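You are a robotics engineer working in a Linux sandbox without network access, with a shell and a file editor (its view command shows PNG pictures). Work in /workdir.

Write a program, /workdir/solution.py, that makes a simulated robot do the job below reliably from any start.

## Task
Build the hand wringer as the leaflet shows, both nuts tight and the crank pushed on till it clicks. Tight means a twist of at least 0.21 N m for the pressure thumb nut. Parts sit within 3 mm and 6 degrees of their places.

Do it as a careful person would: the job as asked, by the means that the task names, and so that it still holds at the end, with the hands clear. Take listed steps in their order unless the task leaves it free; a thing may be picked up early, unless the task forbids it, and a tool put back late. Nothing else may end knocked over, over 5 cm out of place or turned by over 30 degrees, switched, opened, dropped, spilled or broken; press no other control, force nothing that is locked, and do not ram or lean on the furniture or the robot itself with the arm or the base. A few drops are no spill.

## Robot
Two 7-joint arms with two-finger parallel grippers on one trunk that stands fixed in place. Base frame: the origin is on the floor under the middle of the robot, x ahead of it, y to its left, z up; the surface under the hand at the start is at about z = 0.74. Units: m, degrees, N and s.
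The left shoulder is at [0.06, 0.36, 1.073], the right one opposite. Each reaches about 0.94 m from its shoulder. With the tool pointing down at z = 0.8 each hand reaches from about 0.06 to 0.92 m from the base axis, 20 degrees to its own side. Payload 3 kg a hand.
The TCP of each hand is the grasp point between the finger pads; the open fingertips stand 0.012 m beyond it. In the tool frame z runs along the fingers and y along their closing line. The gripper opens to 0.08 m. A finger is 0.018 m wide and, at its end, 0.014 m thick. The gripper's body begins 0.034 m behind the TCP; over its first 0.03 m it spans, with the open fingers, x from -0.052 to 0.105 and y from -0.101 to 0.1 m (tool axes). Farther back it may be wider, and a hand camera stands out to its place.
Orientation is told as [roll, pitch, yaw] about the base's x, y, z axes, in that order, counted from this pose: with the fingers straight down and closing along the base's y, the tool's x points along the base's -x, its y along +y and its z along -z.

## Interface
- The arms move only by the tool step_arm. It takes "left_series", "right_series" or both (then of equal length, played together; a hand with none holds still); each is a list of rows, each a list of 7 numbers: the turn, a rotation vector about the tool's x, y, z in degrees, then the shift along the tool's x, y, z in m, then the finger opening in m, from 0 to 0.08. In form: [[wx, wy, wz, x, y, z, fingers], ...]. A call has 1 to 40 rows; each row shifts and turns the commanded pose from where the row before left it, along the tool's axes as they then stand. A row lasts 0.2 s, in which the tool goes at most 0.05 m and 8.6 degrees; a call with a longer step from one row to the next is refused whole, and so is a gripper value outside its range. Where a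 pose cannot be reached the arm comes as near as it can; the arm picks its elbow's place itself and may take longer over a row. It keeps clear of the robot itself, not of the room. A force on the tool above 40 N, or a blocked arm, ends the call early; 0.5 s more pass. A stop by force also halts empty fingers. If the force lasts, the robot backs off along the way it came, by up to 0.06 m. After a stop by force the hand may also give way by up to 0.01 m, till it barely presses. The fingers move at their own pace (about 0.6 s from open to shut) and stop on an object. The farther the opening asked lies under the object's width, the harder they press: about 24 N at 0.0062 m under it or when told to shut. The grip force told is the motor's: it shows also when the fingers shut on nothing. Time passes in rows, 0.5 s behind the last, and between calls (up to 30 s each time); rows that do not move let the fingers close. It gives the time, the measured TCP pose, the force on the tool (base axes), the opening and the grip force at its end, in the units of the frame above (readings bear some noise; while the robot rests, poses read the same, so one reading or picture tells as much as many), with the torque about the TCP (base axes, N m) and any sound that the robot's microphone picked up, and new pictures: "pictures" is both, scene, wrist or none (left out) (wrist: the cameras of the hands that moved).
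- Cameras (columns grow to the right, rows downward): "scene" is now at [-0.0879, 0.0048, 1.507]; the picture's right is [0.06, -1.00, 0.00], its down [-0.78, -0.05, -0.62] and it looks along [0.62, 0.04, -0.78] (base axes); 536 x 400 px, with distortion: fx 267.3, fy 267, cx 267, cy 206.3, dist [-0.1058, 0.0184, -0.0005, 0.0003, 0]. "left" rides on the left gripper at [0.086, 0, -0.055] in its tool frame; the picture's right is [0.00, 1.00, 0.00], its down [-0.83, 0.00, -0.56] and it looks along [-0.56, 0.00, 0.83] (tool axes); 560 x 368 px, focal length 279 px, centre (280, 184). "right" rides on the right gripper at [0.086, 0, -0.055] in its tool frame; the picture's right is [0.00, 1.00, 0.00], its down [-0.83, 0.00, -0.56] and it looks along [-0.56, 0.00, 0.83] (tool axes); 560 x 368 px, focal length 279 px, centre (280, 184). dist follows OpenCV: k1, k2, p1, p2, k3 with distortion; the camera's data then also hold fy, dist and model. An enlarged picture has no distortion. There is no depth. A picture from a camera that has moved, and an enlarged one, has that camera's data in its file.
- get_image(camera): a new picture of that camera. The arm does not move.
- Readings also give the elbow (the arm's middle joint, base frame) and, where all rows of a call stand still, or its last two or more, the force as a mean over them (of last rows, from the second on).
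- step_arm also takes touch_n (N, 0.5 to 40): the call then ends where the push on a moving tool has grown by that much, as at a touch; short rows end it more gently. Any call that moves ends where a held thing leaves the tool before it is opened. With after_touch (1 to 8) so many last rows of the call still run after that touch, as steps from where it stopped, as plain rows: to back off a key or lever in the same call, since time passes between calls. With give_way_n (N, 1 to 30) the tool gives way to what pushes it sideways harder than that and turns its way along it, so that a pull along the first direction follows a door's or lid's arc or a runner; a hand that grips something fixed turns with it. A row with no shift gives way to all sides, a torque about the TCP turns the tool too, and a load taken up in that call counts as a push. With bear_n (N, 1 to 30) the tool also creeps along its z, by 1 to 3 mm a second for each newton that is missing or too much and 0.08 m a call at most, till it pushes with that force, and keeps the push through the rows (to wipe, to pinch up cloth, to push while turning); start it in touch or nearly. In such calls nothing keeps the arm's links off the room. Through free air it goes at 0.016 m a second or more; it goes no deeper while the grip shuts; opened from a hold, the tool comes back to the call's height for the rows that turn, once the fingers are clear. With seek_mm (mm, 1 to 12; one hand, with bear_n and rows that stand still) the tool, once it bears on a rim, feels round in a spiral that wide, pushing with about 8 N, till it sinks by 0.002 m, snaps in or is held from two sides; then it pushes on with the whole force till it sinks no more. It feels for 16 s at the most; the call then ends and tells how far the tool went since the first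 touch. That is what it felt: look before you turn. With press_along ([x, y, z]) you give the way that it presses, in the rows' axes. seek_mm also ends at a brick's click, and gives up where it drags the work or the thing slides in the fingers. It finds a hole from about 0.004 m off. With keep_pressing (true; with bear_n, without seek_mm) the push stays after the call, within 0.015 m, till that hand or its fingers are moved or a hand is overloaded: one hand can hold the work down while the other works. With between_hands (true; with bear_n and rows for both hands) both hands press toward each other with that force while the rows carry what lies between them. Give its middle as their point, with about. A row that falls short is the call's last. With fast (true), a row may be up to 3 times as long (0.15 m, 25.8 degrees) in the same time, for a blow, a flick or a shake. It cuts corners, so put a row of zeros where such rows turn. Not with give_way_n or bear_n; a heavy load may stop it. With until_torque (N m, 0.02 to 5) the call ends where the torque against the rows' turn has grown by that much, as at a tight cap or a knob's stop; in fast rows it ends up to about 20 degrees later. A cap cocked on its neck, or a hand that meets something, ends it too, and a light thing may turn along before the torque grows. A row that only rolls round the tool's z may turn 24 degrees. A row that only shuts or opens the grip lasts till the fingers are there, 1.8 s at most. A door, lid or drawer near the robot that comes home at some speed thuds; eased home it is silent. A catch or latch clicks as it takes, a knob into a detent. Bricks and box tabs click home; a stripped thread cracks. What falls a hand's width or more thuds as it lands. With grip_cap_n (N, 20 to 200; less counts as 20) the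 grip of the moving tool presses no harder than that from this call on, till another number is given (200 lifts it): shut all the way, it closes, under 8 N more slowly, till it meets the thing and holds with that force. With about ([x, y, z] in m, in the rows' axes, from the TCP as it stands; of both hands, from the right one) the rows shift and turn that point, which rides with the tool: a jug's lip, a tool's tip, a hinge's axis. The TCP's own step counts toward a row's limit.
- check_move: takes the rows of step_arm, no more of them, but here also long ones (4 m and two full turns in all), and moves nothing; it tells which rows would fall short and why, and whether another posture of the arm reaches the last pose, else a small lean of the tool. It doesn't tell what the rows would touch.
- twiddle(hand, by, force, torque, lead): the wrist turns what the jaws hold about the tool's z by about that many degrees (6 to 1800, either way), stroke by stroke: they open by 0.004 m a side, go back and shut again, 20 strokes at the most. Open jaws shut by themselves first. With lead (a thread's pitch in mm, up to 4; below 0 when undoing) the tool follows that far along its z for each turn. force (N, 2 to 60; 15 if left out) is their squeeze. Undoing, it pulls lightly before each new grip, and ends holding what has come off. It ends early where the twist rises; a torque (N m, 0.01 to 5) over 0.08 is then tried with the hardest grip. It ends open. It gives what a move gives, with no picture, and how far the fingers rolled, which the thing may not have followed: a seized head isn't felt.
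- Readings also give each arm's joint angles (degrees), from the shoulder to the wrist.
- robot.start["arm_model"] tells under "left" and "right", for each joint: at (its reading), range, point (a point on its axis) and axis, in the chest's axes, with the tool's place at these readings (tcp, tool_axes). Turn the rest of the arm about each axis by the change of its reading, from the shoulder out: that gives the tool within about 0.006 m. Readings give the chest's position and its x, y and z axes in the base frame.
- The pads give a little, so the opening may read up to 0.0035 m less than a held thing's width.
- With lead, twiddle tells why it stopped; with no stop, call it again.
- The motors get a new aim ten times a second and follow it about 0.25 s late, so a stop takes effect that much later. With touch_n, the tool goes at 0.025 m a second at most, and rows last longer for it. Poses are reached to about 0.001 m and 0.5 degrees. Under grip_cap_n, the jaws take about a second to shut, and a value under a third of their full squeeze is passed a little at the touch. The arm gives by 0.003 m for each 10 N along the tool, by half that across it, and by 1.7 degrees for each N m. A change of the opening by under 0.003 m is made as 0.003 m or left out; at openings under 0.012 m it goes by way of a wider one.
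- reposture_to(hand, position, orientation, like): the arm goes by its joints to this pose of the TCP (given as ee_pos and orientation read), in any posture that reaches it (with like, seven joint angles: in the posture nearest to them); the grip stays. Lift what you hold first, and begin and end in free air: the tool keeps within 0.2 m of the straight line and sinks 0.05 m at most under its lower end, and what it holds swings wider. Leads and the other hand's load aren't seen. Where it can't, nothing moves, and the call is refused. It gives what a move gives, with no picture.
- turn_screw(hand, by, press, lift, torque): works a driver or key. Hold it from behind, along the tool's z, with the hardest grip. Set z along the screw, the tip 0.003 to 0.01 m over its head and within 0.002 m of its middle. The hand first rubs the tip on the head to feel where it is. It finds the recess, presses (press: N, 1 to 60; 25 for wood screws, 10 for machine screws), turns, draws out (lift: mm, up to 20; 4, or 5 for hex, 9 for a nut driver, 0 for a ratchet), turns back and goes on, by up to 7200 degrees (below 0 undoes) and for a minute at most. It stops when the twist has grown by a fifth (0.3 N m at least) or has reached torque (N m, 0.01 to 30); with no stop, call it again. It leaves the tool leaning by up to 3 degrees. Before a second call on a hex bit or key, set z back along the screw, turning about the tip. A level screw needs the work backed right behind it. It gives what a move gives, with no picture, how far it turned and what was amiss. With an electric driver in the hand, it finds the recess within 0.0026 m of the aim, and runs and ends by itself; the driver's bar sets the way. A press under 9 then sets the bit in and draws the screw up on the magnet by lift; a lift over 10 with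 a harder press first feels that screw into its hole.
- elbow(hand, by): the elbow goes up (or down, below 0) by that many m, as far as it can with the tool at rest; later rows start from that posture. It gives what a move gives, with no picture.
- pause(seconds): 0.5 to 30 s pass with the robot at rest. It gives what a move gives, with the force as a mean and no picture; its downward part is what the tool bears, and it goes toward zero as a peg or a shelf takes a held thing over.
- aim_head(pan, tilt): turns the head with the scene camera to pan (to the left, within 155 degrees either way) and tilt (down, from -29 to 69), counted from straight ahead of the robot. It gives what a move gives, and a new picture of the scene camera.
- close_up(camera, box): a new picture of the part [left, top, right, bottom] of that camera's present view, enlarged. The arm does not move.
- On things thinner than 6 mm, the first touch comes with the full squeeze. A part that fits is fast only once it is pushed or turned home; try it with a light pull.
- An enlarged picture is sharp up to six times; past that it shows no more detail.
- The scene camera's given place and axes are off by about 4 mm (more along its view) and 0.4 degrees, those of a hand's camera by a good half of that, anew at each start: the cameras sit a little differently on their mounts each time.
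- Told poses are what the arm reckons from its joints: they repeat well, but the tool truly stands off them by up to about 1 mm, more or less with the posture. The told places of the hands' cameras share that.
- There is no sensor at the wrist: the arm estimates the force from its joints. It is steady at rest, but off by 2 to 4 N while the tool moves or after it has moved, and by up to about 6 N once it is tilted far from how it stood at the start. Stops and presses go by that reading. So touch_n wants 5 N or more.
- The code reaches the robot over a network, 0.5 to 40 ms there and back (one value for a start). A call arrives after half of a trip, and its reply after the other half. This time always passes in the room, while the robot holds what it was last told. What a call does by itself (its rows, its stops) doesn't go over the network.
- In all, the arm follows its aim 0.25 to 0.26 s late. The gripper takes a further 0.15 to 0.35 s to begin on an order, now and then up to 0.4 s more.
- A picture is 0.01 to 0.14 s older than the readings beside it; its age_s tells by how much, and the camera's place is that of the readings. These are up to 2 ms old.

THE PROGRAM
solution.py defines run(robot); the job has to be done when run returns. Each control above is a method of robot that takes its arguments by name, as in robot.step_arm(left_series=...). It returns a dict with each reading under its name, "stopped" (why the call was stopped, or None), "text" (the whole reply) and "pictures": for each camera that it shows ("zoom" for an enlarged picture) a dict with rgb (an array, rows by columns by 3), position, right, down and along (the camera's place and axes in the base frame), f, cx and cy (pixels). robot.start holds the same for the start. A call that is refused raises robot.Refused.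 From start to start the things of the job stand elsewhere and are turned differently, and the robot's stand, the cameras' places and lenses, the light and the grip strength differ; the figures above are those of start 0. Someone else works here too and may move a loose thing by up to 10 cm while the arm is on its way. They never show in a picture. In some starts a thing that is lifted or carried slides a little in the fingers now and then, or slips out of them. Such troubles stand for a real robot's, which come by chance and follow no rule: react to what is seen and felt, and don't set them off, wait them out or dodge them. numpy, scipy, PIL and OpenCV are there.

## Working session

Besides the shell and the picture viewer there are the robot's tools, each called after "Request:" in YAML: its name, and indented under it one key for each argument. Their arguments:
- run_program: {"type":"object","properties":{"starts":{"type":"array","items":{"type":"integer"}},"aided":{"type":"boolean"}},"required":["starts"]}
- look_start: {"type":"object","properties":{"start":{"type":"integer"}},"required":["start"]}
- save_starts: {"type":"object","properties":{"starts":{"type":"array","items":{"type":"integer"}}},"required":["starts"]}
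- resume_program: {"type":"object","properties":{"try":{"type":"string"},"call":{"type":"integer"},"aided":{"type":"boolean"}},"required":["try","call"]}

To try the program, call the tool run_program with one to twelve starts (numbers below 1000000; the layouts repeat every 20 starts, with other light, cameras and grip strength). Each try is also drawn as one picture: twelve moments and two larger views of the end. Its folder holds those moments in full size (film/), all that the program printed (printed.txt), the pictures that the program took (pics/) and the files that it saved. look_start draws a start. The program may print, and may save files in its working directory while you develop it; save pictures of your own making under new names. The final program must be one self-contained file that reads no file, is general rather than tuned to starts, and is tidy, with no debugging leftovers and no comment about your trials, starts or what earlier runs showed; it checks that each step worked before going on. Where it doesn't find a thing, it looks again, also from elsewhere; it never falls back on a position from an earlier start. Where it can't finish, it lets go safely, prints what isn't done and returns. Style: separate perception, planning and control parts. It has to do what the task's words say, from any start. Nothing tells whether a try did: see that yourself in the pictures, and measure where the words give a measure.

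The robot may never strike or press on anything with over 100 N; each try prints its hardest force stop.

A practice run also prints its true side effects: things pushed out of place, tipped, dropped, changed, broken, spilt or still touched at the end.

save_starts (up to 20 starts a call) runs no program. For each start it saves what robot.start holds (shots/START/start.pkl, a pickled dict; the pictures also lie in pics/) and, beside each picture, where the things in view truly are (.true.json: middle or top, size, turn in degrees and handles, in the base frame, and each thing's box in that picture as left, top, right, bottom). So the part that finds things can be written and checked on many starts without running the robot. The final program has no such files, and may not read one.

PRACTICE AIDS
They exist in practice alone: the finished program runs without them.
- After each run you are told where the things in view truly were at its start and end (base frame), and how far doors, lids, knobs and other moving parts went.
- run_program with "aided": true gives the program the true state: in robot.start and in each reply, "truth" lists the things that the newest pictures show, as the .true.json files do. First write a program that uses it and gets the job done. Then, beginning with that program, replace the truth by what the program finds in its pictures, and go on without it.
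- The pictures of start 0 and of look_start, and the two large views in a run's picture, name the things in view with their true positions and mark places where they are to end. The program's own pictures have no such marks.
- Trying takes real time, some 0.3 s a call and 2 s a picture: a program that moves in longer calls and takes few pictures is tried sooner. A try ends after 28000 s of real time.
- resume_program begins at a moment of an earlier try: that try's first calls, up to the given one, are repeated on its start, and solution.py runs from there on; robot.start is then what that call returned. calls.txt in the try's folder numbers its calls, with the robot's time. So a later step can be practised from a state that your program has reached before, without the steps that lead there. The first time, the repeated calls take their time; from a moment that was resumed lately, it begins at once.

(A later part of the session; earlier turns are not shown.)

```bash
cd /workdir; cat src/70_job.py
```

```text
# ---------------------------------------------------------------- the job

ATTEMPTS, TIME_LIMIT = 14, 6000
FAILURES = Trouble, ValueError, IndexError, cv2.error  # the last three come from pictures with nothing to fit
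NUT_TORQUE, LIGHT_SQUEEZE, HARD_SQUEEZE = 0.24, 15, 40
HANDLE_PUSH, HUB_PUSH = 15, 28
PRESSED, STOPS = -1.5 * MM, {CRANK: 4 * MM, NUT: 6 * MM}
# Offsets (mm) for the tries at a seat: in the plane of the fingers, and along their closing line.
SEARCH = (0, 0), (0, 0), (1.6, 0), (-1.6, 0), (0.9, 1.6), (-0.9, -1.6), (0.9, -1.6), (-0.9, 1.6), (3.2, 0), (-3.2, 0)


class Insertion:
    """Brings the held part into its seat. Depths tell how far it still has to go."""

    def __init__(self, lookout, seat, end):
        self.lookout, self.mover, self.arms, self.scene = lookout, lookout.mover, lookout.arms, lookout.scene
        self.seat, self.hold, self.hand = seat, lookout.mover.hold, end.hand
        self.goal = inverse(standing(self.scene.bed.pose)) @ end.pose
        self.side_views = []

    @property
    def way_out(self):
        return self.scene.bed.pose[:3, :3] @ self.seat.way_out

    @property
    def depth(self):
        return (self.hold.thing.pose - self.scene.bed.pose @ self.goal)[:3, 3] @ self.way_out

    def tool_at(self, depth):
        return shift(depth * self.way_out) @ self.scene.bed.pose @ self.goal @ self.hold.grasp

    def straight_to(self, depth):
        return shift((depth - self.depth) * self.way_out) @ self.arms.pose(self.hand)

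    def line_up(self):
        """Measures the held part and the bed in the same pictures; returns whether the bed showed."""
        entry = apply(shift(self.seat.lead * self.way_out) @ self.scene.bed.pose @ self.goal, self.seat.shape.points)
        sight = self.lookout.look(self.hand, np.vstack([self.hold.thing.points(), entry]), 0.008)
        self.lookout.measure_hold(self.hold, sight)
        if self.hold.has_slid():
            raise Trouble(f"the {self.seat.shape.name} has slid in the fingers")
        return self.lookout.find_bed(self.side_views + self.past_part(sight))

    def past_part(self, sight):
        for view in sight.close, sight.wide:
            view.cover(self.hold.thing.solids())
        return [sight.close, sight.wide]

    def peek(self):
        """Finds the bed from both sides, past a part that hides it."""
        above, obstacles = self.arms.pose(self.hand), self.mover.obstacles()
        for side in (-1, 1):
            tools = [raised(above @ shift(side * length * Y), 0.03) for length in (0.13, 0.1, 0.06)]
            tool = next((tool for tool in tools if obstacles.clearance(self.hand, tool, WIDE_OPEN) > 0.015
                         and self.mover.can_visit(self.hand, [tool])), None)
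            if tool is not None:
                self.mover.travel(self.hand, tool)
                self.side_views += self.past_part(self.lookout.look(self.hand, self.scene.bed.points(), 0.01))
        if not self.side_views or not self.lookout.find_bed(self.side_views, 3):
            raise Trouble("the bed does not show under the hand")

    def feed(self, depth, stride, aside=None):
        """Creeps to the depth, going on after a touch as long as that gains ground; returns how much is left."""
        start, goal = self.arms.pose(self.hand), self.straight_to(depth)
        if aside is not None:
            start, goal = (shift(aside) @ self.tool_at(d) for d in (self.depth, depth))
        touched, before = self.mover.creep(self.hand, goal, stride, 8, start), self.seat.lead - 2 * MM
        while touched and max(depth, 0) + MM < self.depth < before - 1.5 * MM:
            before = self.depth
            touched = self.mover.creep(self.hand, self.straight_to(depth), stride, 10)
        left = self.depth - max(depth, 0)
        return left if touched or left > 3 * MM else 0.0

    def sink(self):
        """Lowers the caught part; a block that passes a roller's shoulder is kept a little outward."""
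        seat, stance = self.seat, self.hold.stance(self.tool_at(0))
        depth = STOPS.get(seat.shape) or Planner.release_height(seat, stance, self.mover.obstacles()) or PRESSED
        outward = 0.6 * MM * np.sign(seat.pose[0, 3]) * self.scene.bed.pose[:3, 0]
        return self.feed(depth, (4 if depth > 0.01 else 2) * MM, outward if seat.shape in (MIDDLE, UPPER) else None)

    def back_out(self):
        self.mover.glide(self.hand, self.straight_to(self.seat.lead + 0.02), pace=0.3)

    def enter(self):
        """Feeds the part in until its seat has caught it, and on to where it can be let go."""
        seat, lead = self.seat, self.seat.lead
        over_rods = 0 if seat.shape is CRANK else (TALL_ROD + 45) * MM - self.goal[2, 3]
        height = max(lead + 0.025, over_rods)
        self.mover.travel(self.hand, self.tool_at(height))
        if seat.shape is CRANK or not self.line_up():
            self.peek()
            self.mover.travel(self.hand, self.tool_at(height))
        for offsets in SEARCH:
            self.mover.glide(self.hand, self.tool_at(lead + 0.02), pace=0.5)
            self.line_up()
            across = self.tool_at(0)[:3, 1]
            aside = MM * np.array(offsets) @ [np.cross(self.way_out, across), across]
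            self.mover.glide(self.hand, *(shift(aside) @ self.tool_at(lead + gap) for gap in (0.012, 0.006)), pace=0.2)
            if self.feed(seat.catch, 2 * MM, aside) < MM and self.sink() < np.clip(lead / 3, 4.5 * MM, 0.01):
                return
            self.back_out()
        raise Trouble(f"the {seat.shape.name} does not go into its place")


class Builder:
    """Takes the leaflet's steps in their order and checks each."""

    def __init__(self, robot):
        self.arms, self.scene, self.planner = Arms(robot), Scene(), Planner(robot.start["chest position"])
        self.mover = Mover(self.arms, self.planner.reach, self.scene)
        self.lookout = Lookout(self.mover, self.planner)
        self.steps = make_steps()
        self.seats = [seat for step in self.steps for seat in step]
        self.fast = set()  # the seats of the nuts that are tight and of the crank once it has clicked

    def build(self):
        self.lookout.get_bearings()
        if self.scene.missing(self.scene.things):
            self.lookout.search()
        self.scene.bed.pose = self.planner.crank_end(self.seats, self.scene)
        for step in self.steps:
            self.complete(step)

    def is_done(self, seat):
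        return seat.part is not None and (seat.shape not in (NUT, CRANK) or seat in self.fast)

    def complete(self, step):
        """Works at the step until it is done, starting afresh after each failure."""
        trouble = Trouble(f"the {step[0].shape.name} could not be brought to its place")
        for _ in range(ATTEMPTS * len(step)):
            try:
                self.advance(step)
            except Impasse:
                raise
            except FAILURES as error:
                trouble = error
                with contextlib.suppress(*FAILURES):
                    self.recover()
            if all(map(self.is_done, step)):
                return
            if self.arms.reading["time"] > TIME_LIMIT:
                break
        raise trouble

    def advance(self, step):
        """Does the next thing that the step needs."""
        scene, shape, strays = self.scene, step[0].shape, self.scene.strays()
        empty = [seat for seat in step if seat.part is None]
        if not empty:
            seat = next(seat for seat in step if not self.is_done(seat))
            return self.tighten(seat) if shape is NUT else self.push_home(seat)
        if scene.lost or not scene.loose(shape):
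            return self.retrieve(scene.lost.pop() if scene.lost else Thing(shape, scene.bed.pose), empty)
        if strays and strays[0].shape is not shape:
            return self.set_aside(strays[0])
        seat, thing, pick = self.planner.assign(empty, strays[:1] or scene.loose(shape), scene)
        self.lookout.inspect(thing, pick)
        bed, obstacles = scene.bed.pose, obstacles_in(scene, thing)
        way = self.first_feasible(self.planner.to_seat(thing.pose, seat, bed, obstacles))
        if way:
            return self.fit(thing, seat, *way)
        blocker = self.planner.blocker(thing, scene)
        if blocker:
            return self.set_aside(blocker)
        return self.relay(thing, self.planner.by_table(thing, seat, bed, scene.ground, obstacles))

    def retrieve(self, lost, seats):
        """Finds a lost thing again. If it was lost over one of the seats, it may have dropped in."""
        bed, seats = self.scene.bed, [seat for seat in seats if seat.shape is lost.shape]
        places = [bed.pose @ seat.pose for seat in seats]
        places += [raised(bed.pose @ seat.pose, seat.lead - 0.01) for seat in seats if seat.shape in BLOCKS]
        self.lookout.retrieve(lost, [place for place in places if np.linalg.norm((place - lost.pose)[:2, 3]) < 0.1])
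        for seat, thing in itertools.product(seats, self.scene.loose(lost.shape)):
            if seat.has_caught(inverse(bed.pose) @ thing.pose):
                self.install(thing, seat)
                return self.verify(seat)

    def first_feasible(self, ways):
        """The first of the ways that the arm itself says it can follow."""
        barred = []
        for _, pick, end in itertools.takewhile(lambda _: len(barred) < 20, ways):
            if not any(pick.resembles(stance) or end.resembles(stance) for stance in barred):
                if self.mover.can_visit(pick.hand, [pick.tool, end.tool]):
                    return pick, end
                barred.append(end if self.mover.can_visit(pick.hand, [pick.tool]) else pick)
        return None

    def reach_for(self, thing, pick):
        approach = inverse(thing.pose) @ pick.tool
        self.arms.opening[pick.hand] = pick.opening
        self.mover.travel(pick.hand, backed_off(pick.tool, 0.055))
        self.lookout.confirm(pick.hand, thing)
        self.mover.take(replace(pick, tool=thing.pose @ approach), thing)

    def pick_up(self, thing, pick):
        self.reach_for(thing, pick)
        self.mover.rise(pick.hand, 0.03)
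        if pick.grasp.width > THIN_WALL:
            self.lookout.measure_hold(self.mover.hold)

    def relay(self, thing, ways):
        """Lays the thing down elsewhere or, where no grasp can, pushes it there."""
        way = self.first_feasible(ways)
        if way:
            pick, end = way
            self.pick_up(thing, pick)
            return self.mover.lay_down(end.pose, end.opening)
        for hand, *stroke in self.planner.shoves(thing, self.scene)[:20]:
            if self.mover.can_visit(hand, stroke):
                return self.mover.shove(hand, *stroke, thing)
        raise Trouble(f"no hand takes the {thing.shape.name} where it has to go")

    def set_aside(self, thing):
        self.lookout.inspect(thing)
        obstacles = obstacles_in(self.scene, thing)
        picks = list(self.planner.free_picks(thing.shape, thing.pose, obstacles))
        self.relay(thing, self.planner.to_open(thing, picks, self.scene.ground, obstacles))

    def fit(self, thing, seat, pick, end):
        self.pick_up(thing, pick)
        insertion, self.arms.sounds = Insertion(self.lookout, seat, end), ""
        insertion.enter()
        if seat.shape is CRANK and self.mover.push_till_click(end.hand, -insertion.way_out, HANDLE_PUSH):
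            self.fast.add(seat)
        self.mover.let_go(end.opening)
        self.install(thing, seat)
        self.mover.rise(end.hand, 0.05)
        self.verify(seat)

    def install(self, thing, seat):
        seat.part = thing
        self.scene.fix(thing)
        if seat.shape not in (CRANK, NUT):
            thing.pose = seat.shape.nearest_twin(self.scene.bed.pose @ seat.pose, thing.pose)

    def verify(self, seat):
        """Checks a stacked part. A roller is centred, so that its shoulders pass between the blocks."""
        if seat.shape in (CRANK, NUT):
            return
        offset = self.lookout.check(seat)
        for _ in range(4):
            if offset is None:
                break
            roller = next((other.part for other in self.seats[::-1] if other.shape in ROLLERS and other.part), None)
            if seat.is_propped(offset):
                high_end = seat.pose[0, 3] or offset[0] - 0.08 * offset[4]
                self.slide(roller, -1.3 * MM * np.sign(high_end))
            elif seat.shape in ROLLERS and abs(offset[0]) > 0.9 * MM and offset[2] < 10 * MM:
                self.slide(roller, -0.85 * offset[0])
            else:
                break
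            offset = self.lookout.check(seat)
        if offset is None or not seat.accepts(offset):
            self.give_up(seat, offset is not None)

    def give_up(self, seat, seen):
        """Counts the seat's part as loose again."""
        seat.part.fixed = False
        if not seen:
            self.scene.lose(seat.part)
        seat.part = None
        raise Trouble(f"the {seat.shape.name} does not sit in its place")

    def slide(self, roller, length):
        """Shifts a roller along the bed in its bearings."""
        obstacles = obstacles_in(self.scene, roller)
        picks = self.planner.picks(roller.shape, roller.pose, 30)
        way = self.first_feasible(self.planner.pairs(picks, picks, obstacles))
        if way:
            pick = way[0]
            self.reach_for(roller, pick)
            self.mover.hold = None
            along = self.scene.bed.pose[:3, 0]
            goal = shift(length * along) @ self.arms.pose(pick.hand)
            for _ in range(3):
                short = (goal - self.arms.pose(pick.hand))[:3, 3] @ along
                if short * np.sign(length) > 0.25 * MM:
                    self.mover.play({pick.hand: [shift(short * along) @ self.arms.pose(pick.hand)]})
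            self.arms.grip(pick.hand, pick.opening)
            self.mover.rise(pick.hand, 0.05)

    def tighten(self, seat):
        """Turns the nut until it resists at the foot of its thread; that loosens the other one."""
        nut, obstacles = seat.part, obstacles_in(self.scene, seat.part)
        hand, tool = next(((hand, tool) for hand, tool in self.planner.at_nut(nut.pose, obstacles)[:8]
                           if self.mover.can_visit(hand, [tool])), (None, None))
        if hand is None:
            raise Trouble("no hand reaches the thumb nut")
        resists, heights = False, []
        for _ in range(8):
            self.arms.opening[hand] = NUT_OPENING
            self.mover.travel(hand, moved_to(tool, nut.pose[:3, 3] + 0.055 * Z))
            offset = self.lookout.measure_seated(seat, nut, self.lookout.look(hand, nut.points(), 0.02))
            offset = self.lookout.check(seat) if offset is None else offset
            if offset is None or np.linalg.norm(offset[:2]) > 3 * MM:
                self.give_up(seat, False)
            heights.append(offset[2])
            if resists and offset[2] < 3 * MM:
                self.fast = {seat} if heights[0] - heights[-1] > 1.5 * MM else self.fast | {seat}
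                return
            goal = moved_to(tool, (self.scene.bed.pose @ raised(seat.pose, offset[2] + 9 * MM))[:3, 3])
            self.mover.travel(hand, raised(goal, 0.04))
            self.mover.creep(hand, goal, 4 * MM)
            if resists:
                self.arms.screw(hand, -400, LIGHT_SQUEEZE, 1.0)
            resists = self.run_down(hand, offset[2] + resists * THREAD_PITCH * MM)
            self.mover.rise(hand, 0.035)
        raise Trouble("the thumb nut does not get tight")

    def run_down(self, hand, height):
        """Turns the nut in the jaws down from that height; returns whether it then withstands the hardest grip."""
        if height > 6 * MM:
            felt = self.arms.screw(hand, 900, LIGHT_SQUEEZE, NUT_TORQUE)
        else:
            turns = min(5, max(0.0, height) / MM / THREAD_PITCH + 1)
            felt = self.arms.screw(hand, 360 * turns, HARD_SQUEEZE, NUT_TORQUE)
        return all(self.arms.wring(hand) > (0.25 if felt else 0.45) * MM for _ in range(3))

    def push_home(self, seat):
        """Pushes the crank, which sits on its shaft, straight on with the fingertips."""
        stances = self.planner.at_hub(seat, self.scene.bed.pose, obstacles_in(self.scene, seat.part))
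        stance = next((stance for stance in stances if self.mover.can_visit(stance.hand, [stance.tool])), None)
        if stance is None:
            raise Trouble("no hand reaches the crank's hub")
        hand, way_out = stance.hand, self.scene.bed.pose[:3, :3] @ seat.way_out
        before = shift(seat.lead * way_out) @ stance.tool
        self.arms.opening[hand], self.arms.sounds = 0.0, ""
        self.mover.travel(hand, before)
        touched = self.mover.creep(hand, shift(-5 * MM * way_out) @ stance.tool, 2 * MM, 6)
        if touched and self.mover.push_till_click(hand, -way_out, HUB_PUSH):
            self.fast.add(seat)
        self.mover.glide(hand, before, pace=0.3)
        self.mover.rise(hand, 0.05)
        if not touched:
            self.give_up(seat, False)
        if seat not in self.fast:
            raise Trouble("the crank does not click")

    def put_back(self):
        """Lays the held thing down where it came from or, failing that, in the open."""
        hold, obstacles = self.mover.hold, self.mover.obstacles()
        shape, opening = hold.thing.shape, min(hold.width + 0.012, WIDE_OPEN)
        pick = hold.stance(self.arms.pose(hold.hand))
        ways = self.planner.to_open(replace(hold.thing, pose=hold.origin), [pick], self.scene.ground, obstacles)
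        lay_low = apply(hold.origin, shape.points)[:, 2].min() < TABLE_Z + 0.016
        fits = obstacles.clearance(hold.hand, hold.origin @ hold.grasp, opening) > 0
        poses = itertools.chain([hold.origin] * bool(lay_low and fits), (end.pose for _, _, end in ways), [hold.origin])
        for pose in itertools.islice(poses, 4):
            try:
                return self.mover.hold and self.mover.lay_down(pose, opening)
            except Trouble:
                continue
        if self.mover.hold:
            self.mover.let_go(opening)
            self.scene.lose(hold.thing)

    def recover(self):
        """Empties the hands and brings the arms back to their sides."""
        if self.mover.hold:
            self.put_back()
        for hand in sorted(HANDS, key=lambda hand: -distance(self.arms.pose(hand), PARKED[hand])):
            self.mover.park(hand)
            with contextlib.suppress(Trouble):
                self.arms.reposture(hand, PARKED[hand])


def run(robot):
    builder = Builder(robot)
    try:
        builder.build()
        print("The wringer is built: both nuts are tight and the crank has clicked.")
    except FAILURES as trouble:
        undone = ", ".join(seat.shape.name for seat in builder.seats if not builder.is_done(seat))
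        print(f"Stopped: {trouble}. Not done: {undone}.")
    try:
        builder.recover()
    except FAILURES as trouble:
        print(f"The hands could not be drawn clear: {trouble}.")
```

```bash
cd /workdir; cat src/60_looking.py; grep -n -i "tray" runs/028_start86/log.txt | cut -c1-220 | head -50
```

```text
# ---------------------------------------------------------------- control: taking the cameras about

# Rounds of survey stations: the cameras' x, the left one's y, the right one's y, their height and slant.
SURVEYS = (((0.42, 0.3, -0.2, 1.22, 12), (0.5, 0.3, -0.2, 1.22, 33)),
           ((0.3, 0.45, -0.05, 1.18, 28), (0.3, 0.1, -0.4, 1.18, 28)),
           ((0.52, 0.45, -0.05, 1.16, 5), (0.52, 0.12, -0.38, 1.16, 5)))
SEEN, FEW_EDGES = 0.45, 60


@dataclass(eq=False)
class Sight:
    """An enlarged and a wide view from one pose of the tool."""
    tool: np.ndarray
    close: View
    wide: View


class Lookout:
    """Moves the hand cameras about and keeps the scene up to date."""

    def __init__(self, mover, planner):
        self.mover, self.planner, self.arms, self.scene = mover, planner, mover.arms, mover.scene
        self.rounds = itertools.cycle(SURVEYS)

    def survey(self):
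        """Pictures of the whole table as pairs of hand and view, each time from other places."""
        views = []
        self.arms.opening = dict.fromkeys(HANDS, WIDE_OPEN)
        for x, *sides, height, slant in next(self.rounds):
            self.mover.go_both({hand: viewing_pose([x, y, height], 0, slant) for hand, y in zip(HANDS, sides)})
            views += [(hand, self.arms.mosaic(hand)) for hand in HANDS]
        return views

    def get_bearings(self):
        """Finds the bed, calibrates both cameras on it and then finds the parts."""
        for _ in SURVEYS:
            pictures = self.survey()
            if self.scene.find_workplace([view for _, view in pictures]):
                break
        else:
            raise Trouble("the bed was not found")
        corrections = {hand: self.calibrate(hand) for hand in HANDS}
        for hand, view in pictures:
            view.remount(corrections[hand])
        views = [view for _, view in pictures]
        self.scene.ground = Ground(views)
        self.scene.update(views)

    def go_and_look(self, thing, hands, slant, like=None, apart_from=()):
        """Takes a camera to a good view of the thing and looks; returns None if none gets there."""
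        options = self.planner.viewpoints(thing, self.scene.cover(thing), self.mover.obstacles(), hands, slant, like)
        options = sorted(itertools.islice(options, 40 if apart_from else 8),
                         key=lambda option: -min([70] + [angle(option[1], pose) for pose in apart_from]))
        for hand, tool in options[:8]:
            if self.mover.can_visit(hand, [tool]):
                self.arms.opening[hand] = WIDE_OPEN
                self.mover.travel(hand, tool)
                return self.look(hand, thing.points(), 0.022)
        return None

    def look(self, hand, points, margin):
        wide = self.arms.view(hand)
        return Sight(self.arms.pose(hand), self.arms.close_view(hand, wide, points, margin), wide)

    def calibrate(self, hand):
        """Corrects the camera's mount from three different views of the bed; returns the correction."""
        sights = []
        for slant in (35, 15, 35, 25, 25):
            sight = self.go_and_look(self.scene.bed, [hand], slant, apart_from=[sight.tool for sight in sights])
            sights += [sight] if sight and self.find_bed([sight.wide], 6) else []
            result = len(sights) > 2 and hand_eye([sight.wide for sight in sights], standing(self.scene.bed.pose))
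            if result:
                correction, self.scene.bed.pose = result
                self.arms.mount[hand] = self.arms.mount[hand] @ correction
                return correction
        raise Trouble(f"the {hand} camera's pictures of the bed do not agree")

    def find_bed(self, views, spread=2.0):
        """Fits the bed anew, searching the last view if it has been moved; returns whether it was seen."""
        bed = self.scene.bed
        parts = solids_of(thing for thing in self.scene.assembly() if thing is not bed)
        start = standing(bed.pose)
        fit = track(views[::-1], BED, start, (spread, spread, spread / 2.5), (0.15, 0.15, 1), others=parts)
        if fit.count < FEW_EDGES:
            return False
        if fit.support < SEEN:
            poses = [turned(start, Z, yaw) for yaw in range(-45, 46, 3)]
            shifts = grid(steps(-0.12, 0.12, 4 * MM), steps(-0.12, 0.12, 4 * MM), [0])
            for _, pose in scan(views[-1], BED, poses, shifts, 4 * MM, 0.5)[:3]:
                cover = [solid.placed(pose @ inverse(bed.pose)) for solid in parts]
                moved = track(views[-1:], BED, pose, (3, 3, 1), (0.15, 0.15, 1.5), others=cover)
                if moved.count > 2 * FEW_EDGES and moved.support > max(fit.support, SEEN + 0.15):
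                    fit = moved
        if fit.support >= SEEN:
            self.scene.move_bed(fit.pose)
        return fit.support >= SEEN

    def search(self):
        views = [view for _, view in self.survey()]
        self.scene.update(views)
        return views

    def retrieve(self, lost, places):
        """Looks for a lost thing all over the table, then closely at the places given and wherever it may show."""
        scene, shape = self.scene, lost.shape
        for hunches in (1, 1, 3, 2, 3):
            views = self.search()
            for thing in scene.loose(shape):
                if thing.quality < SURE and not self.examine(thing):
                    scene.things.remove(thing)
            guesses = [Thing(shape, place) for place in places] + scene.runners_up(shape)
            for guess in guesses + scene.hunches(views, lost)[:hunches]:
                if shape in scene.missing(scene.things) and self.examine(guess):
                    scene.things.append(guess)
            if shape not in scene.missing(scene.things):
                return
        raise Impasse(f"the {shape.name} was not found")

    def look_closely(self, thing, pick):
        """What shows where the thing is thought to be, and the last sight; doubt calls for a second view."""
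        sights, found = [], replace(thing, quality=0.0)
        for slant in (32, 45, 30):
            hands, visited = [pick.hand] if pick and slant == 32 else HANDS, [sight.tool for sight in sights]
            sight = self.go_and_look(thing, hands, slant, pick and pick.tool, visited)
            if sight:
                sights.append(sight)
                found = recognise([sight.close for sight in sights], found if found.quality > CLEAR else thing,
                                  self.scene.ground, self.scene.cover(thing))
                plain = found.quality > SURE - 0.05 and levelled(found.shape, found.pose) is not None
                if plain or found.quality < PLAUSIBLE or len(sights) > 1:
                    break
        return found, sights[-1] if sights else None

    def examine(self, thing, pick=None):
        """Measures a loose thing from close by, following it if it has been moved; returns whether it was found."""
        shape, scene, others = thing.shape, self.scene, self.scene.besides(thing)
        for _ in range(3 if thing.quality > SURE else 2):
            found, sight = self.look_closely(thing, pick)
            if sight is None:
                break
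            if found.quality > CLEAR + min(0.2, scene.doubt(found) / 2):
                if found.shape is not shape:
                    scene.mistakes.append(replace(thing))
                thing.shape, thing.pose, thing.quality = found.shape, found.pose, found.quality
                return True
            nearby = pick_out(sightings([sight.wide], shape, 1, scene.ground, others), {shape: 1}, others)
            nearby = [other for other in nearby if other.quality - scene.doubt(other) > CLEAR]
            nearby += [guess for guess in scene.hunches([sight.wide], thing) if distance(guess.pose, thing.pose) < 0.07]
            scene.mistakes.append(replace(thing))
            if not nearby or distance(nearby[0].pose, thing.pose) < 8 * MM:
                break
            thing.pose, pick = nearby[0].pose, None
        return False

    def inspect(self, thing, pick=None):
        shape = thing.shape
        if not self.examine(thing, pick):
            self.scene.lose(thing)
            raise Trouble(f"the {shape.name} is not where it was seen")
        if thing.shape is not shape:
            raise Trouble(f"a {thing.shape.name} was taken for a {shape.name}")

    def confirm(self, hand, thing):
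        """A last look at the thing from just above it."""
        close = self.look(hand, thing.points(), 0.012).close
        tilt, cover = 0.3 if levelled(thing.shape, thing.pose) is not None else 2, self.scene.cover(thing)
        fit = track([close], thing.shape, thing.pose, (2, 2, 2 * tilt), (tilt, tilt, 2.5), others=cover)
        if fit.support < SEEN:
            raise Trouble(f"the {thing.shape.name} is no longer under the hand")
        thing.pose = fit.pose

    def measure_hold(self, hold, sight=None):
        """Finds how the thing sits between the fingers."""
        sight = sight or self.look(hold.hand, hold.thing.points(), 0.012)
        shape = SQUEEZED.get(hold.thing.shape, hold.thing.shape)
        tool, pitch = sight.tool, 8 if shape.size < 0.1 else 3
        fit = track([sight.close], shape, tool @ inverse(hold.grasp), (4, 1.3, 4), (0.5, pitch, 0.5), tool)
        if fit.support < SEEN + 0.15:
            wider = track([sight.wide], shape, tool @ inverse(hold.grasp), (10, 1.3, 10), (1, 3 * pitch, 1), tool)
            wider = track([sight.close], shape, wider.pose, (2, 1.3, 2), (1, 3, 1), tool)
            fit = wider if wider.support > fit.support + 0.08 else fit
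        if fit.support < SEEN:
            raise Trouble(f"the {shape.name} does not show between the fingers")
        hold.thing.pose = tempered(sight.close, shape, fit.pose, tool @ inverse(hold.gripped), tool[:3, 1])
        hold.grasp = inverse(hold.thing.pose) @ tool

    def measure_seated(self, seat, thing, sight):
        """Fits the thing near its seat; returns its offset along and about the bed's axes, or None."""
        self.find_bed([sight.close, sight.wide])
        bed, cover = self.scene.bed.pose, self.scene.cover(thing)
        ideal = seat.shape.nearest_twin(bed @ seat.pose, thing.pose)
        frame = moved_to(bed, ideal[:3, 3])
        starts = [frame @ perch @ inverse(frame) @ ideal for perch in seat.perches()]
        fits = [track([sight.close], seat.shape, start, (1.2, 1.2, 3), (1, 1, 1), bed, cover) for start in starts]
        fit = max(fits, key=lambda fit: fit.support + 0.08 * (fit is fits[0]))
        if fit.support < SEEN:
            return None
        thing.pose = fit.pose if seat.shape is TRAY else over(ideal, fit.pose, sight.close.eye)
        return difference(inverse(bed) @ thing.pose, inverse(bed) @ ideal)

    def check(self, seat):
        """The part's offset from its seat, or None if it is not there; bad news is checked from other places."""
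        thing, hand = seat.part, min(HANDS, key=lambda hand: distance(self.arms.pose(hand), seat.part.pose))
        visited, like, results = [], self.arms.pose(hand), []
        for slant in (55, 40, 30, 60, 45):
            sight = self.go_and_look(thing, HANDS if visited else [hand], slant, like, visited)
            offset = sight and self.measure_seated(seat, thing, sight)
            if offset is not None:
                results.append((offset, thing.pose))
                if seat.accepts(offset):
                    return offset
            if len(results) > 2:
                break
            visited.append(sight.tool if sight else like)
        offset, thing.pose = min(results, key=lambda result: np.linalg.norm(result[0][:3]), default=(None, thing.pose))
        return offset


61:[132 t192 c43] TROUBLE in advance : the drip tray is no longer under the hand
72:[153 t222 c45] TROUBLE in advance : the drip tray left the fingers
```

```bash
cd /workdir; sed -n 55,130p runs/028_start86/log.txt | cut -c1-200; grep -n "def accepts" -B25 -A30 src/*.py | cut -c1-170
```

```text
[115 t175 c42]   feed lowbl 0.0 to 57.0 at 58.0 off [ 0.45 -0.31 -0.01  0.23  0.03 -0.15]
[122 t183 c42]   k032 find_bed bedbe s=0.82 n=831 [ 0.05 -0.6   0.05 -0.   -0.14 -0.01]
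[122 t183 c42]   k033 SEATED lowbl end 1 s=0.78 [-0.11  0.07  0.23 -0.21  0.79  0.05]
[127 t189 c43]   k034 recognise 1 dritr -> dritr q=1.15 [ 685.2 -234.8  756.9] d [-0.6  -0.58  0.4   0.13 -0.03  0.14] flat
[128 t189 c43] WAY advance right pick [ 0.69 -0.23  0.77] yaw 90 lean 15 open 0.076 w 0.056 cost 0.8 end [0.67 0.04 0.78] yaw 179 lean 15 open 0.076 cost 1.1
[132 t192 c43]   k035 confirm dritr s=0.10 n=168 [ 0.63 -0.6  -0.01 -0.    0.    0.08]
[132 t192 c43] TROUBLE in advance : the drip tray is no longer under the hand
[132 t192 c43] recover None
[139 t204 c44]   k036 recognise 1 dritr -> dritr q=1.06 [ 702.7  -256.09  757.3 ] d [ 17.51 -21.29   0.4    1.86  -2.53  -0.07] LEAN
[143 t208 c45]   k037 recognise 2 dritr -> dritr q=1.16 [ 702.68 -259.19  756.72] d [-0.02 -3.1  -0.58 -1.88  2.11 -0.06] flat
[143 t208 c45] NOWAY advance
[144 t208 c45] WAY relay right pick [ 0.68 -0.26  0.77] yaw 90 lean 0 open 0.023 w 0.003 cost 3.3 end [ 0.67 -0.05  0.76] yaw 20 lean 0 open 0.023 cost 3.3
[148 t214 c45]   k038 confirm dritr s=0.93 n=223 [-0.22 -0.55  0.03  0.21  0.11  0.06]
[149 t216 c45]   creep free [ 0.19 -0.48  0.61 -0.21  0.15 -0.14] F [ 1.3 -0.6  0.7] w 0.0227
[150 t218 c45]   creep free [-0.2   0.22  0.01  0.29  0.15 -0.14] F [ 1.  -0.7  1.3] w 0.0227
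[151 t219 c45]   grip force 26.6 w 0.0025
[152 t220 c45]   STOP stopped in row 3 (right hand): the held thing left the tool; the commanded pose is now the measured one
[153 t222 c45] TROUBLE in advance : the drip tray left the fingers
[153 t222 c45] recover None
[156 t227 c45] RETRIEVE dritr [ 702.14 -259.7   786.68]
[178 t236 c58] k039 stock topba:1.20 redro:1.09 rubbu:1.20 dritr:1.05 rubbu:1.19 thunu:1.17 topbl:1.16 thunu:1.15 topbl:1.15 midbl:1.11 midbl:1.10 crero:0.91 cracr:1.01 missing []
[183 t256 c59]   k040 recognise 1 dritr -> dritr q=1.11 [ 698.12 -257.37  756.91] d [ 0.09  2.03  0.41 -1.51 -0.24 -0.23] flat
[184 t256 c59] WAY advance right pick [ 0.7  -0.25  0.77] yaw 89 lean 17 open 0.063 w 0.056 cost 0.8 end [0.67 0.04 0.78] yaw 179 lean 15 open 0.076 cost 1.1
[188 t260 c59]   k041 confirm dritr s=0.95 n=168 [ 0.17 -1.88  0.61  0.73  0.08  0.05]
[189 t262 c59]   creep free [-0.17  0.01 -0.81 -0.13 -0.11 -0.22] F [ 0.5 -1.5  2. ] w 0.063
[190 t263 c59]   creep free [-0.01  0.11  0.19 -0.13 -0.02  0.25] F [ 1.3 -0.7  1.9] w 0.063
[191 t265 c59]   grip force 26.5 w 0.0554
[194 t267 c59]   k042 measure_hold dritr s=0.97 n=98 [ 0.16  0.11  0.81 -0.11 -1.25  0.25]
[194 t267 c59]     held [ 0.55  0.1   0.59 -0.1  -0.47  0.25]
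[197 t272 c60]   k043 measure_hold dritr s=0.88 n=98 [-0.6   0.12  0.93 -0.03 -1.03  0.17]
[197 t272 c60]     held [ 0.41  0.21  1.11 -0.14 -0.84  0.42]
[197 t272 c60]   k044 find_bed bedbe s=0.85 n=172 [-0.27  0.46 -0.32  0.04  0.1   0.02]
[200 t276 c60]   k045 measure_hold dritr s=0.90 n=107 [-1.03 -1.23  3.47  0.12 -0.8  -0.17]
[200 t276 c60]     held [-0.4  -1.03  4.31 -0.02 -1.51  0.25]
[200 t276 c60]   k046 find_bed bedbe s=0.98 n=174 [-0.02 -0.29 -1.11  0.    0.11  0.06]
[202 t279 c60]   creep free [-0.42  0.02  0.67  0.05  0.23  0.11] F [ 1.1 -0.2  1.5] w 0.0554
[202 t279 c60]   feed dritr 0.0 to 2.5 at 3.1 off [ 0.43 -0.02  0.04 -0.04 -0.23  0.11]
[203 t280 c60]   creep free [0.41 0.3  2.03 0.2  0.4  0.16] F [ 1.  -1.7  5.3] w 0.0554
[203 t280 c60]   feed dritr 0.0 to -1.5 at 0.5 off [ 0.03 -0.32  0.1  -0.23 -0.63  0.27]
[210 t289 c60]   k047 find_bed bedbe s=0.75 n=441 [ 0.28 -0.37  0.14 -0.06  0.02 -0.08]
[210 t289 c61]   k048 SEATED dritr end 0 s=0.76 [ 1.22 -0.25  0.44 -0.16 -0.65  0.34]
[214 t294 c61]   k049 recognise 1 crero -> crero q=1.10 [ 764.81 -282.28  767.5 ] d [-2.14 -0.24  0.5   0.22  0.   -0.51] flat
[215 t294 c62] WAY advance right pick [ 0.76 -0.27  0.77] yaw 90 lean 15 open 0.056 w 0.036 cost 0.9 end [0.68 0.04 0.8 ] yaw 1 lean 21 open 0.056 cost 1.8
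[218 t297 c62]   k050 confirm crero s=0.80 n=296 [-0.14 -0.01 -0.08  0.23 -0.    0.09]
[219 t299 c62]   creep free [ 0.02 -0.3   0.72 -0.25 -0.19 -0.13] F [ 0.3 -0.8  2.4] w 0.056
[220 t300 c62]   creep free [ 0.02  0.3  -0.28  0.25 -0.19 -0.13] F [ 1.5 -1.4  1.4] w 0.056
[221 t302 c62]   grip force 27.1 w 0.0356
[224 t304 c62]   k051 measure_hold crero s=0.69 n=148 [ 0.31  0.05  0.    0.03 -0.07 -0.1 ]
[224 t304 c62]     held [ 0.29  0.05  0.1   0.03 -0.01 -0.1 ]
[228 t310 c62]   k052 measure_hold crero s=0.71 n=139 [ 0.01  0.    0.4  -0.02 -0.55  0.08]
[228 t310 c62]     held [ 0.49  0.05  0.29  0.01 -0.12 -0.02]
[228 t310 c62]   k053 find_bed bedbe s=0.92 n=250 [ 0.55  0.15 -0.13 -0.12  0.01 -0.03]
[231 t313 c63]   k054 measure_hold crero s=0.71 n=139 [-0.17 -0.07  0.12 -0.02 -0.44  0.06]
[231 t313 c63]     held [ 0.48 -0.02  0.27 -0.01 -0.12  0.04]
[231 t313 c63]   k055 find_bed bedbe s=0.98 n=114 [ 0.01  0.17 -0.92 -0.01 -0.05  0.  ]
[233 t317 c63]   creep free [-0.4  -0.44 -0.46 -0.07 -0.2   0.01] F [ 2.1 -1.9 -1.5] w 0.0353
[233 t317 c63]   feed crero 0.0 to 2.5 at 2.0 off [0.39 0.44 0.03 0.06 0.2  0.01]
[234 t318 c63]   creep free [ 0.2   0.4   2.31  0.08  0.3  -0.02] F [ 1.4 -1.6  4.1] w 0.0353
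[234 t318 c63]   feed crero 0.0 to -1.5 at 0.9 off [ 0.2   0.04 -0.02 -0.01 -0.11 -0.01]
[235 t320 c63]   wrist right 21 [-5. 13.  5.] [25.2, 60.2, 5.4, 65.0, 17.4, 62.2, 18.0]
[241 t327 c63]   k056 find_bed bedbe s=0.82 n=791 [-0.43  0.59 -0.06  0.13 -0.06 -0.03]
[241 t327 c64]   k057 SEATED crero end 0 s=0.75 [-1.02  0.25 -0.1   0.   -0.25  0.27]
[241 t327 c64] SLIDE crero 0.87
[243 t331 c64] WAY slide left pick [0.68 0.04 0.8 ] yaw -1 lean 15 open 0.056 w 0.036 cost 1.0 end [0.68 0.04 0.8 ] yaw -1 lean 15 open 0.056 cost 1.0
[247 t337 c64]   k058 confirm crero s=0.80 n=294 [-0.87  0.08  1.05 -0.01 -0.37 -0.29]
[248 t340 c64]   creep free [ 0.23  0.12 -0.12  0.   -0.01  0.01] F [1.6 0.2 0.9] w 0.056
[249 t341 c64]   creep free [ 0.33  0.32 -0.42  0.   -0.01  0.01] F [ 1.  -0.3  1.9] w 0.056
[250 t343 c64]   grip force 26.8 w 0.0353
[257 t351 c64]   k059 find_bed bedbe s=0.75 n=752 [-0.52  0.13 -0.02 -0.08  0.   -0.  ]
[257 t351 c65]   k060 SEATED crero end 0 s=0.74 [0.08 0.   0.42 0.   0.1  0.  ]
[262 t360 c66]   k061 recognise 1 midbl -> midbl q=1.16 [ 598.43 -253.36  766.99] d [-0.86  0.31 -0.01 -0.08 -0.19  0.1 ] flat
[263 t360 c66] WAY advance right pick [ 0.6  -0.25  0.78] yaw 0 lean 0 open 0.038 w 0.018 cost 0.3 end [0.58 0.05 0.83] yaw 89 lean 0 open 0.038 cost 0.3
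[266 t363 c66]   k062 confirm midbl s=0.89 n=224 [-0.03  0.19 -0.13 -0.02 -0.22 -0.18]
[267 t365 c66]   creep free [ 0.23  0.32  0.05 -0.01 -0.19 -0.17] F [ 1.1 -1.2  2.8] w 0.0384
[268 t366 c66]   creep free [ 0.03  0.14  0.45 -0.01 -0.19  0.33] F [ 0.9 -0.8  2. ] w 0.0384
[269 t368 c66]   grip force 27.3 w 0.0176
src/10_models.py-250-        return [solid.placed(self.pose) for solid in self.shape.solids]
src/10_models.py-251-
src/10_models.py-252-    def points(self):
src/10_models.py-253-        return apply(self.pose, self.shape.points)
src/10_models.py-254-
src/10_models.py-255-
src/10_models.py-256-def standing(bed):
src/10_models.py-257-    """The bed's pose with any measured tilt and height taken out."""
src/10_models.py-258-    return shift([*bed[:2, 3], TABLE_Z]) @ turn(Z, heading(bed[:3, 0]))
src/10_models.py-259-
src/10_models.py-260-
src/10_models.py-261-def solids_of(things):
src/10_models.py-262-    return [solid for thing in things for solid in thing.solids()]
src/10_models.py-263-
src/10_models.py-264-
src/10_models.py-265-@dataclass(eq=False)
src/10_models.py-266-class Seat:
src/10_models.py-267-    """A part's place in the bed's frame. Along the way out, it is free from lead on and caught below catch."""
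src/10_models.py-268-    shape: Shape
src/10_models.py-269-    pose: np.ndarray
src/10_models.py-270-    lead: float
src/10_models.py-271-    catch: float
src/10_models.py-272-    way_out: np.ndarray = field(default_factory=lambda: Z)
src/10_models.py-273-    part: Thing = None
src/10_models.py-274-
src/10_models.py:275:    def accepts(self, offset):
src/10_models.py-276-        near = np.linalg.norm(offset[:3]) < (3 if self.shape is TRAY else 2.6) * MM
src/10_models.py-277-        return near and np.linalg.norm(offset[3:]) < np.radians(5) and not self.is_propped(offset)
src/10_models.py-278-
src/10_models.py-279-    def has_caught(self, pose):
src/10_models.py-280-        """Whether a part that has this pose in the bed's frame is on its way into the seat."""
src/10_models.py-281-        anchor = HUB if self.shape is CRANK else np.eye(4)
src/10_models.py-282-        offset = ((pose - self.pose) @ anchor)[:3, 3]
src/10_models.py-283-        return np.linalg.norm(offset - np.clip(offset @ self.way_out, 0, self.lead) * self.way_out) < 4 * MM
src/10_models.py-284-
src/10_models.py-285-    def is_propped(self, offset):
src/10_models.py-286-        """Whether a roller's shoulder holds the part up: the roller itself, or a block on it."""
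src/10_models.py-287-        return self.shape in (*ROLLERS, MIDDLE, UPPER) and 1.4 * MM < offset[2] < 10 * MM
src/10_models.py-288-
src/10_models.py-289-    def perches(self):
src/10_models.py-290-        """The offsets at which the part may have come to rest, home first."""
src/10_models.py-291-        propped = [at_mm(-side * 1.2, 0, 2.3) @ turn(Y, side * 1.3) for side in (-1, 1) if self.shape in ROLLERS]
src/10_models.py-292-        return [shift(height * Z) for height in np.arange(0, self.lead + 0.01, 0.01)] + propped
src/10_models.py-293-
src/10_models.py-294-    def poses(self, bed):
src/10_models.py-295-        if self.shape is CRANK:
src/10_models.py-296-            return [bed @ self.pose @ HUB @ turn(X, spin) @ inverse(HUB) for spin in (0, 180)]
src/10_models.py-297-        return self.shape.equivalents(bed @ self.pose)
src/10_models.py-298-
src/10_models.py-299-
src/10_models.py-300-def make_steps():
src/10_models.py-301-    """The seats in the leaflet's order, those of one kind together; the crank's end of the bed is +x."""
src/10_models.py-302-    def blocks(shape, bottom):
src/10_models.py-303-        height = shape.solids[0].half[2] / MM
src/10_models.py-304-        return [Seat(shape, at_mm(end * ROD_X, 0, bottom + height), (TALL_ROD - bottom) * MM,
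src/10_models.py-305-                     (SHORT_ROD - 8 - bottom) * MM) for end in (-1, 1)]
```

```bash
cd /workdir; ls runs/028_start86 | head -30; ls runs/028_start86/film; cat dev/dbg.py | head -150
```

```text
calls.txt
film
film.png
k001_find_bed_bedbe.pkl
k002_find_bed_bedbe.pkl
k003_find_bed_bedbe.pkl
k004_hand_eye_bedbe.pkl
k005_hand_eye_bedbe.pkl
k006_hand_eye_bedbe.pkl
k007_find_bed_bedbe.pkl
k008_find_bed_bedbe.pkl
k009_find_bed_bedbe.pkl
k010_hand_eye_bedbe.pkl
k011_hand_eye_bedbe.pkl
k012_hand_eye_bedbe.pkl
k013_survey.pkl
k014_recognise_lowbl.pkl
k015_recognise_lowbl.pkl
k016_confirm_lowbl.pkl
k017_measure_hold_lowbl.pkl
k018_measure_hold_lowbl.pkl
k019_find_bed_bedbe.pkl
k020_measure_hold_lowbl.pkl
k021_find_bed_bedbe.pkl
k022_find_bed_bedbe.pkl
k023_seated_lowbl.pkl
k024_recognise_lowbl.pkl
k025_recognise_lowbl.pkl
k026_confirm_lowbl.pkl
k027_measure_hold_lowbl.pkl
00_0s.png
01_40s.png
02_102s.png
03_157s.png
04_219s.png
05_313s.png
06_392s.png
07_549s.png
08_758s.png
09_1054s.png
10_1272s.png
11_1418s.png

# ======== DEBUG
import pickle, time, traceback, sys
np.set_printoptions(precision=2, suppress=True, linewidth=200)
def mmdeg(d): return np.r_[d[:3]*1e3, np.degrees(d[3:])]
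_LOG = open('log.txt', 'w', buffering=1); _N = [0]; _B = [None]; _CALLS=[0]
def log(*a): print(f'[{_CALLS[0]} t{_B[0].arms.reading["time"]:.0f} c{time.process_time():.0f}]', *a, file=_LOG)
def _pack(v): return dict(png=cv2.imencode('.webp', np.clip(v.rgb, 0, 255).astype(np.uint8), [cv2.IMWRITE_WEBP_QUALITY, 95])[1], lens=(v.f, *(v.centre + .5)), camera=v.camera, blinds=[(s.pose, s.half) for s in v.blinds], tint=v.tint)
def _sol(ss): return [(s.pose, s.half, s.round) for s in ss]
def keep(name, views, **extra):
    _N[0] += 1
    pickle.dump(dict(views=[_pack(v) for v in views], **extra), open(f'k{_N[0]:03d}_{name}.pkl', 'wb'))
    return f'k{_N[0]:03d}'
def short(shape): return shape.name.split()[0][:3] + shape.name.split()[-1][:2]
_track = track
_LAST = [None]
def track(views, shape, pose, shifts_mm, turns_degrees, frame=np.eye(4), others=()):
    fit = _track(views, shape, pose, shifts_mm, turns_degrees, frame, others)
    who = sys._getframe(1).f_code.co_name
    if who not in ('measure_seated', 'recognise', '<listcomp>'):
        k = keep(who + '_' + short(shape), views, shape=shape.name, prior=pose, pose=fit.pose, spreads=(shifts_mm, turns_degrees), frame=frame, others=_sol(others))
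        log(' ', k, who, short(shape), f's={fit.support:.2f} n={fit.count}', mmdeg(difference(inverse(frame) @ fit.pose, inverse(frame) @ pose)))
    elif who == 'measure_seated' and (_LAST[0] is None or fit.support > _LAST[0].support): _LAST[0] = fit
    return fit
_recognise = recognise
def recognise(views, thing, ground, others):
    r = _recognise(views, thing, ground, others)
    k = keep('recognise_' + short(thing.shape), views, shape=r.shape.name, prior=thing.pose, pose=r.pose, others=_sol(others), was=thing.shape.name)
    log(' ', k, 'recognise', len(views), short(thing.shape), '->', short(r.shape), f'q={r.quality:.2f}', r.pose[:3, 3] * 1e3, 'd', mmdeg(difference(r.pose, r.shape.nearest_twin(thing.pose, r.pose))), 'flat' if levelled(r.shape, r.pose) is not None else 'LEAN')
    return r
def wrap(cls, name, before=None, after=None):
    f = getattr(cls, name)
    def g(self, *a, **k):
        if before: before(self, *a, **k)
        try: r = f(self, *a, **k)
        except Trouble as e:
            if not getattr(e, 'told', 0): e.told = 1; log('TROUBLE in', name, ':', e)
            raise
        except Exception as e:
            if not getattr(e, 'told', 0): e.told = 1; log('TROUBLE CRASH', traceback.format_exc())
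            raise
        if after: after(self, r, *a, **k)
        return r
    setattr(cls, name, g)
def _ms(self, r, seat, thing, sight):
    k = keep('seated_' + short(seat.shape), [sight.close], shape=seat.shape.name, prior=self.scene.bed.pose @ seat.pose, pose=thing.pose, others=_sol(self.scene.cover(thing)), bed=self.scene.bed.pose)
    log(' ', k, 'SEATED', short(seat.shape), f'end {np.sign(seat.pose[0, 3]):.0f} s={_LAST[0].support:.2f}', None if r is None else mmdeg(r)); _LAST[0] = None
wrap(Lookout, 'measure_seated', after=_ms)
wrap(Lookout, 'calibrate', after=lambda s, r, h: log('mount', h, mmdeg(difference(r, np.eye(4))), 'bed', s.scene.bed.pose[:3, 3] * 1e3, round(heading(s.scene.bed.pose[:3, 0]), 2)))
def _upd(s, r, views):
    k = keep('survey', views, things=[(t.shape.name, t.pose, t.quality, t.fixed) for t in s.things])
    log(k, 'stock', ' '.join(f'{short(t.shape)}:{t.quality:.2f}' for t in s.things if not t.fixed), 'missing', [short(x) for x in s.missing(s.things)])
wrap(Scene, 'update', after=_upd)
def _way(s, r, ways):
    if not r: return log('NOWAY', sys._getframe(2).f_code.co_name)
    p, e = r; R = s.planner.reach[p.hand]
    log('WAY', sys._getframe(2).f_code.co_name, p.hand, 'pick', p.tool[:3, 3], f'yaw {R.wrist(p.tool)[0]:.0f} lean {lean_of(p.tool):.0f} open {p.opening:.3f} w {p.grasp.width:.3f} cost {p.cost:.1f}', 'end', e.tool[:3, 3], f'yaw {R.wrist(e.tool)[0]:.0f} lean {lean_of(e.tool):.0f} open {e.opening:.3f} cost {e.cost:.1f}')
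wrap(Builder, 'first_feasible', after=_way)
wrap(Builder, 'slide', before=lambda s, r, l: log('SLIDE', short(r.shape), round(l * 1e3, 2)))
wrap(Mover, 'shove', before=lambda s, h, a, b, t: log('SHOVE', short(t.shape), h, a[:3, 3] * 1e3, b[:3, 3] * 1e3, round(lean_of(a))))
wrap(Builder, 'set_aside', before=lambda s, t: log('ASIDE', short(t.shape)))
wrap(Insertion, 'back_out', before=lambda s: log('MISS', short(s.seat.shape), f'depth {s.depth * 1e3:.1f} lead {s.seat.lead * 1e3:.0f}'))
wrap(Insertion, 'feed', after=lambda s, r, d, *a: log('  feed', short(s.seat.shape), round(r * 1e3, 1), f'to {d * 1e3:.1f} at {s.depth * 1e3:.1f}', 'off', mmdeg(difference(inverse(s.scene.bed.pose) @ s.arms.pose(s.hand), inverse(s.scene.bed.pose) @ s.tool_at(s.depth)))))
wrap(Mover, 'push_till_click', after=lambda s, r, h, w, m: log('CLICK' if r else 'NOCLICK', m, s.arms.force(h), apply(inverse(s.scene.bed.pose), s.arms.pose(h)[:3, 3]) * 1e3))
wrap(Lookout, 'measure_hold', after=lambda s, r, h, *a: log('    held', mmdeg(difference(inverse(h.grasp), inverse(h.gripped)))))
wrap(Builder, 'retrieve', before=lambda s, l, e: log('RETRIEVE', short(l.shape), l.pose[:3, 3] * 1e3))
wrap(Lookout, 'examine', after=lambda s, r, t, *a: r or log('NOTTHERE', short(t.shape), t.pose[:3, 3] * 1e3))
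wrap(Builder, 'advance'); wrap(Builder, 'recover', before=lambda s: log('recover', s.mover.hold and short(s.mover.hold.thing.shape)))
wrap(Mover, 'lay_down'); wrap(Lookout, 'get_bearings')
def _wrist(s, hand):
    m = s.robot.start['arm_model'][hand]; q = s.reading[hand + '_joint angles']; T = np.eye(4)
    for i in range(5): T = T @ shift(m['point'][i]) @ turn(unit(np.array(m['axis'][i])), q[i] - m['at'][i]) @ shift(-np.array(m['point'][i]))
    return (apply(T, np.array(m['point'][5])) + s.robot.start['chest position'] - wrist_centre(hand, s.pose(hand))) * 1e3
wrap(Arms, 'grip', after=lambda s, r, h, o: lean_of(s.pose(h)) > 18 and log('  wrist', h, round(lean_of(s.pose(h))), _wrist(s, h).round(), s.reading[h + '_joint angles']))
wrap(Mover, 'take', after=lambda s, r, st, t: log('  grip force', s.arms.reading[st.hand + '_finger_force'], 'w', s.arms.width(st.hand)))
def _creep(s, r, hand, goal, *a, **k): log('  creep', 'TOUCH' if r else 'free', mmdeg(difference(s.arms.pose(hand), goal)), 'F', np.array(s.arms.reading[hand + '_wrist_force']), 'w', s.arms.width(hand))
wrap(Mover, 'creep', after=_creep)
def _fol(s, r, paths, **k):
    if r and 'touch_n' not in k: log('  STOP', r)
    for line in s.reading['text'].splitlines():
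        if 'heard' in line or 'short' in line: log('  TEXT', line[:200])
wrap(Arms, 'follow', after=_fol)
wrap(Arms, 'can_follow', after=lambda s, r, h, p: r or log('  cannot follow', h, p[-1][:3, 3]))
_TW = []
def _noted(s, r, *a, **k):
    reading = s.reading
    if 'fingers rolled' in reading: log('SCREW', reading['stopped'], reading.get('fingers rolled'), reading.get('strokes'), [l for l in reading['text'].splitlines() if 'heard' in l])
wrap(Arms, 'move', after=_noted)
wrap(Arms, 'roll', after=lambda s, r, h, d: _TW.append(s.reading[h + '_torque'][2]))
wrap(Arms, 'wring', before=lambda s, h: _TW.clear(), after=lambda s, r, h: log('WRING', round(r * 1e3, 2), 'T', np.array(_TW), s.pose(h)[:3, 3] * 1e3))
class _Count:
    def __init__(self, robot): self._r = robot; self.start = robot.start; self.Refused = robot.Refused
    def __getattr__(self, n):
        f = getattr(self._r, n)
        def g(**k):
            _CALLS[0] += 1
            if _B[0] and _B[0].arms.reading['time'] > LIMIT: raise RuntimeError('dev time limit')
            return f(**k)
        return g
_init = Builder.__init__
def _newinit(self, robot): _init(self, robot); _B[0] = self
Builder.__init__ = _newinit
def _state(b):
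    return dict(things=[(t.shape.name, t.pose, t.quality, t.fixed) for t in b.scene.things], mount=b.arms.mount, tint=b.arms.tint, opening=dict(b.arms.opening),
                ground=(b.scene.ground.table, b.scene.ground.bare.astype(np.float16), _sol(b.scene.ground.boards)), tight=[s in b.fast for s in b.seats], parts=[s.part and b.scene.things.index(s.part) for s in b.seats])
def _save(b, *a): pickle.dump(_state(b), open(f'state{_CALLS[0]:04d}.pkl', 'wb'))
wrap(Builder, 'advance', before=_save)
UPTO, LIMIT = 99, 2300
_steps = make_steps
def make_steps(): return _steps()[:UPTO]
_run = run
def run(robot):
    try: _run(_Count(robot))
    except Exception: log(traceback.format_exc()); print(traceback.format_exc()[-600:])
    import resource; log('END'); print('cpu', round(time.process_time()), 'MB', resource.getrusage(0).ru_maxrss // 1024, 'misses', sum('MISS' in l for l in open('log.txt')), 'troubles', sum('TROUBLE' in l for l in open('log.txt')))
```

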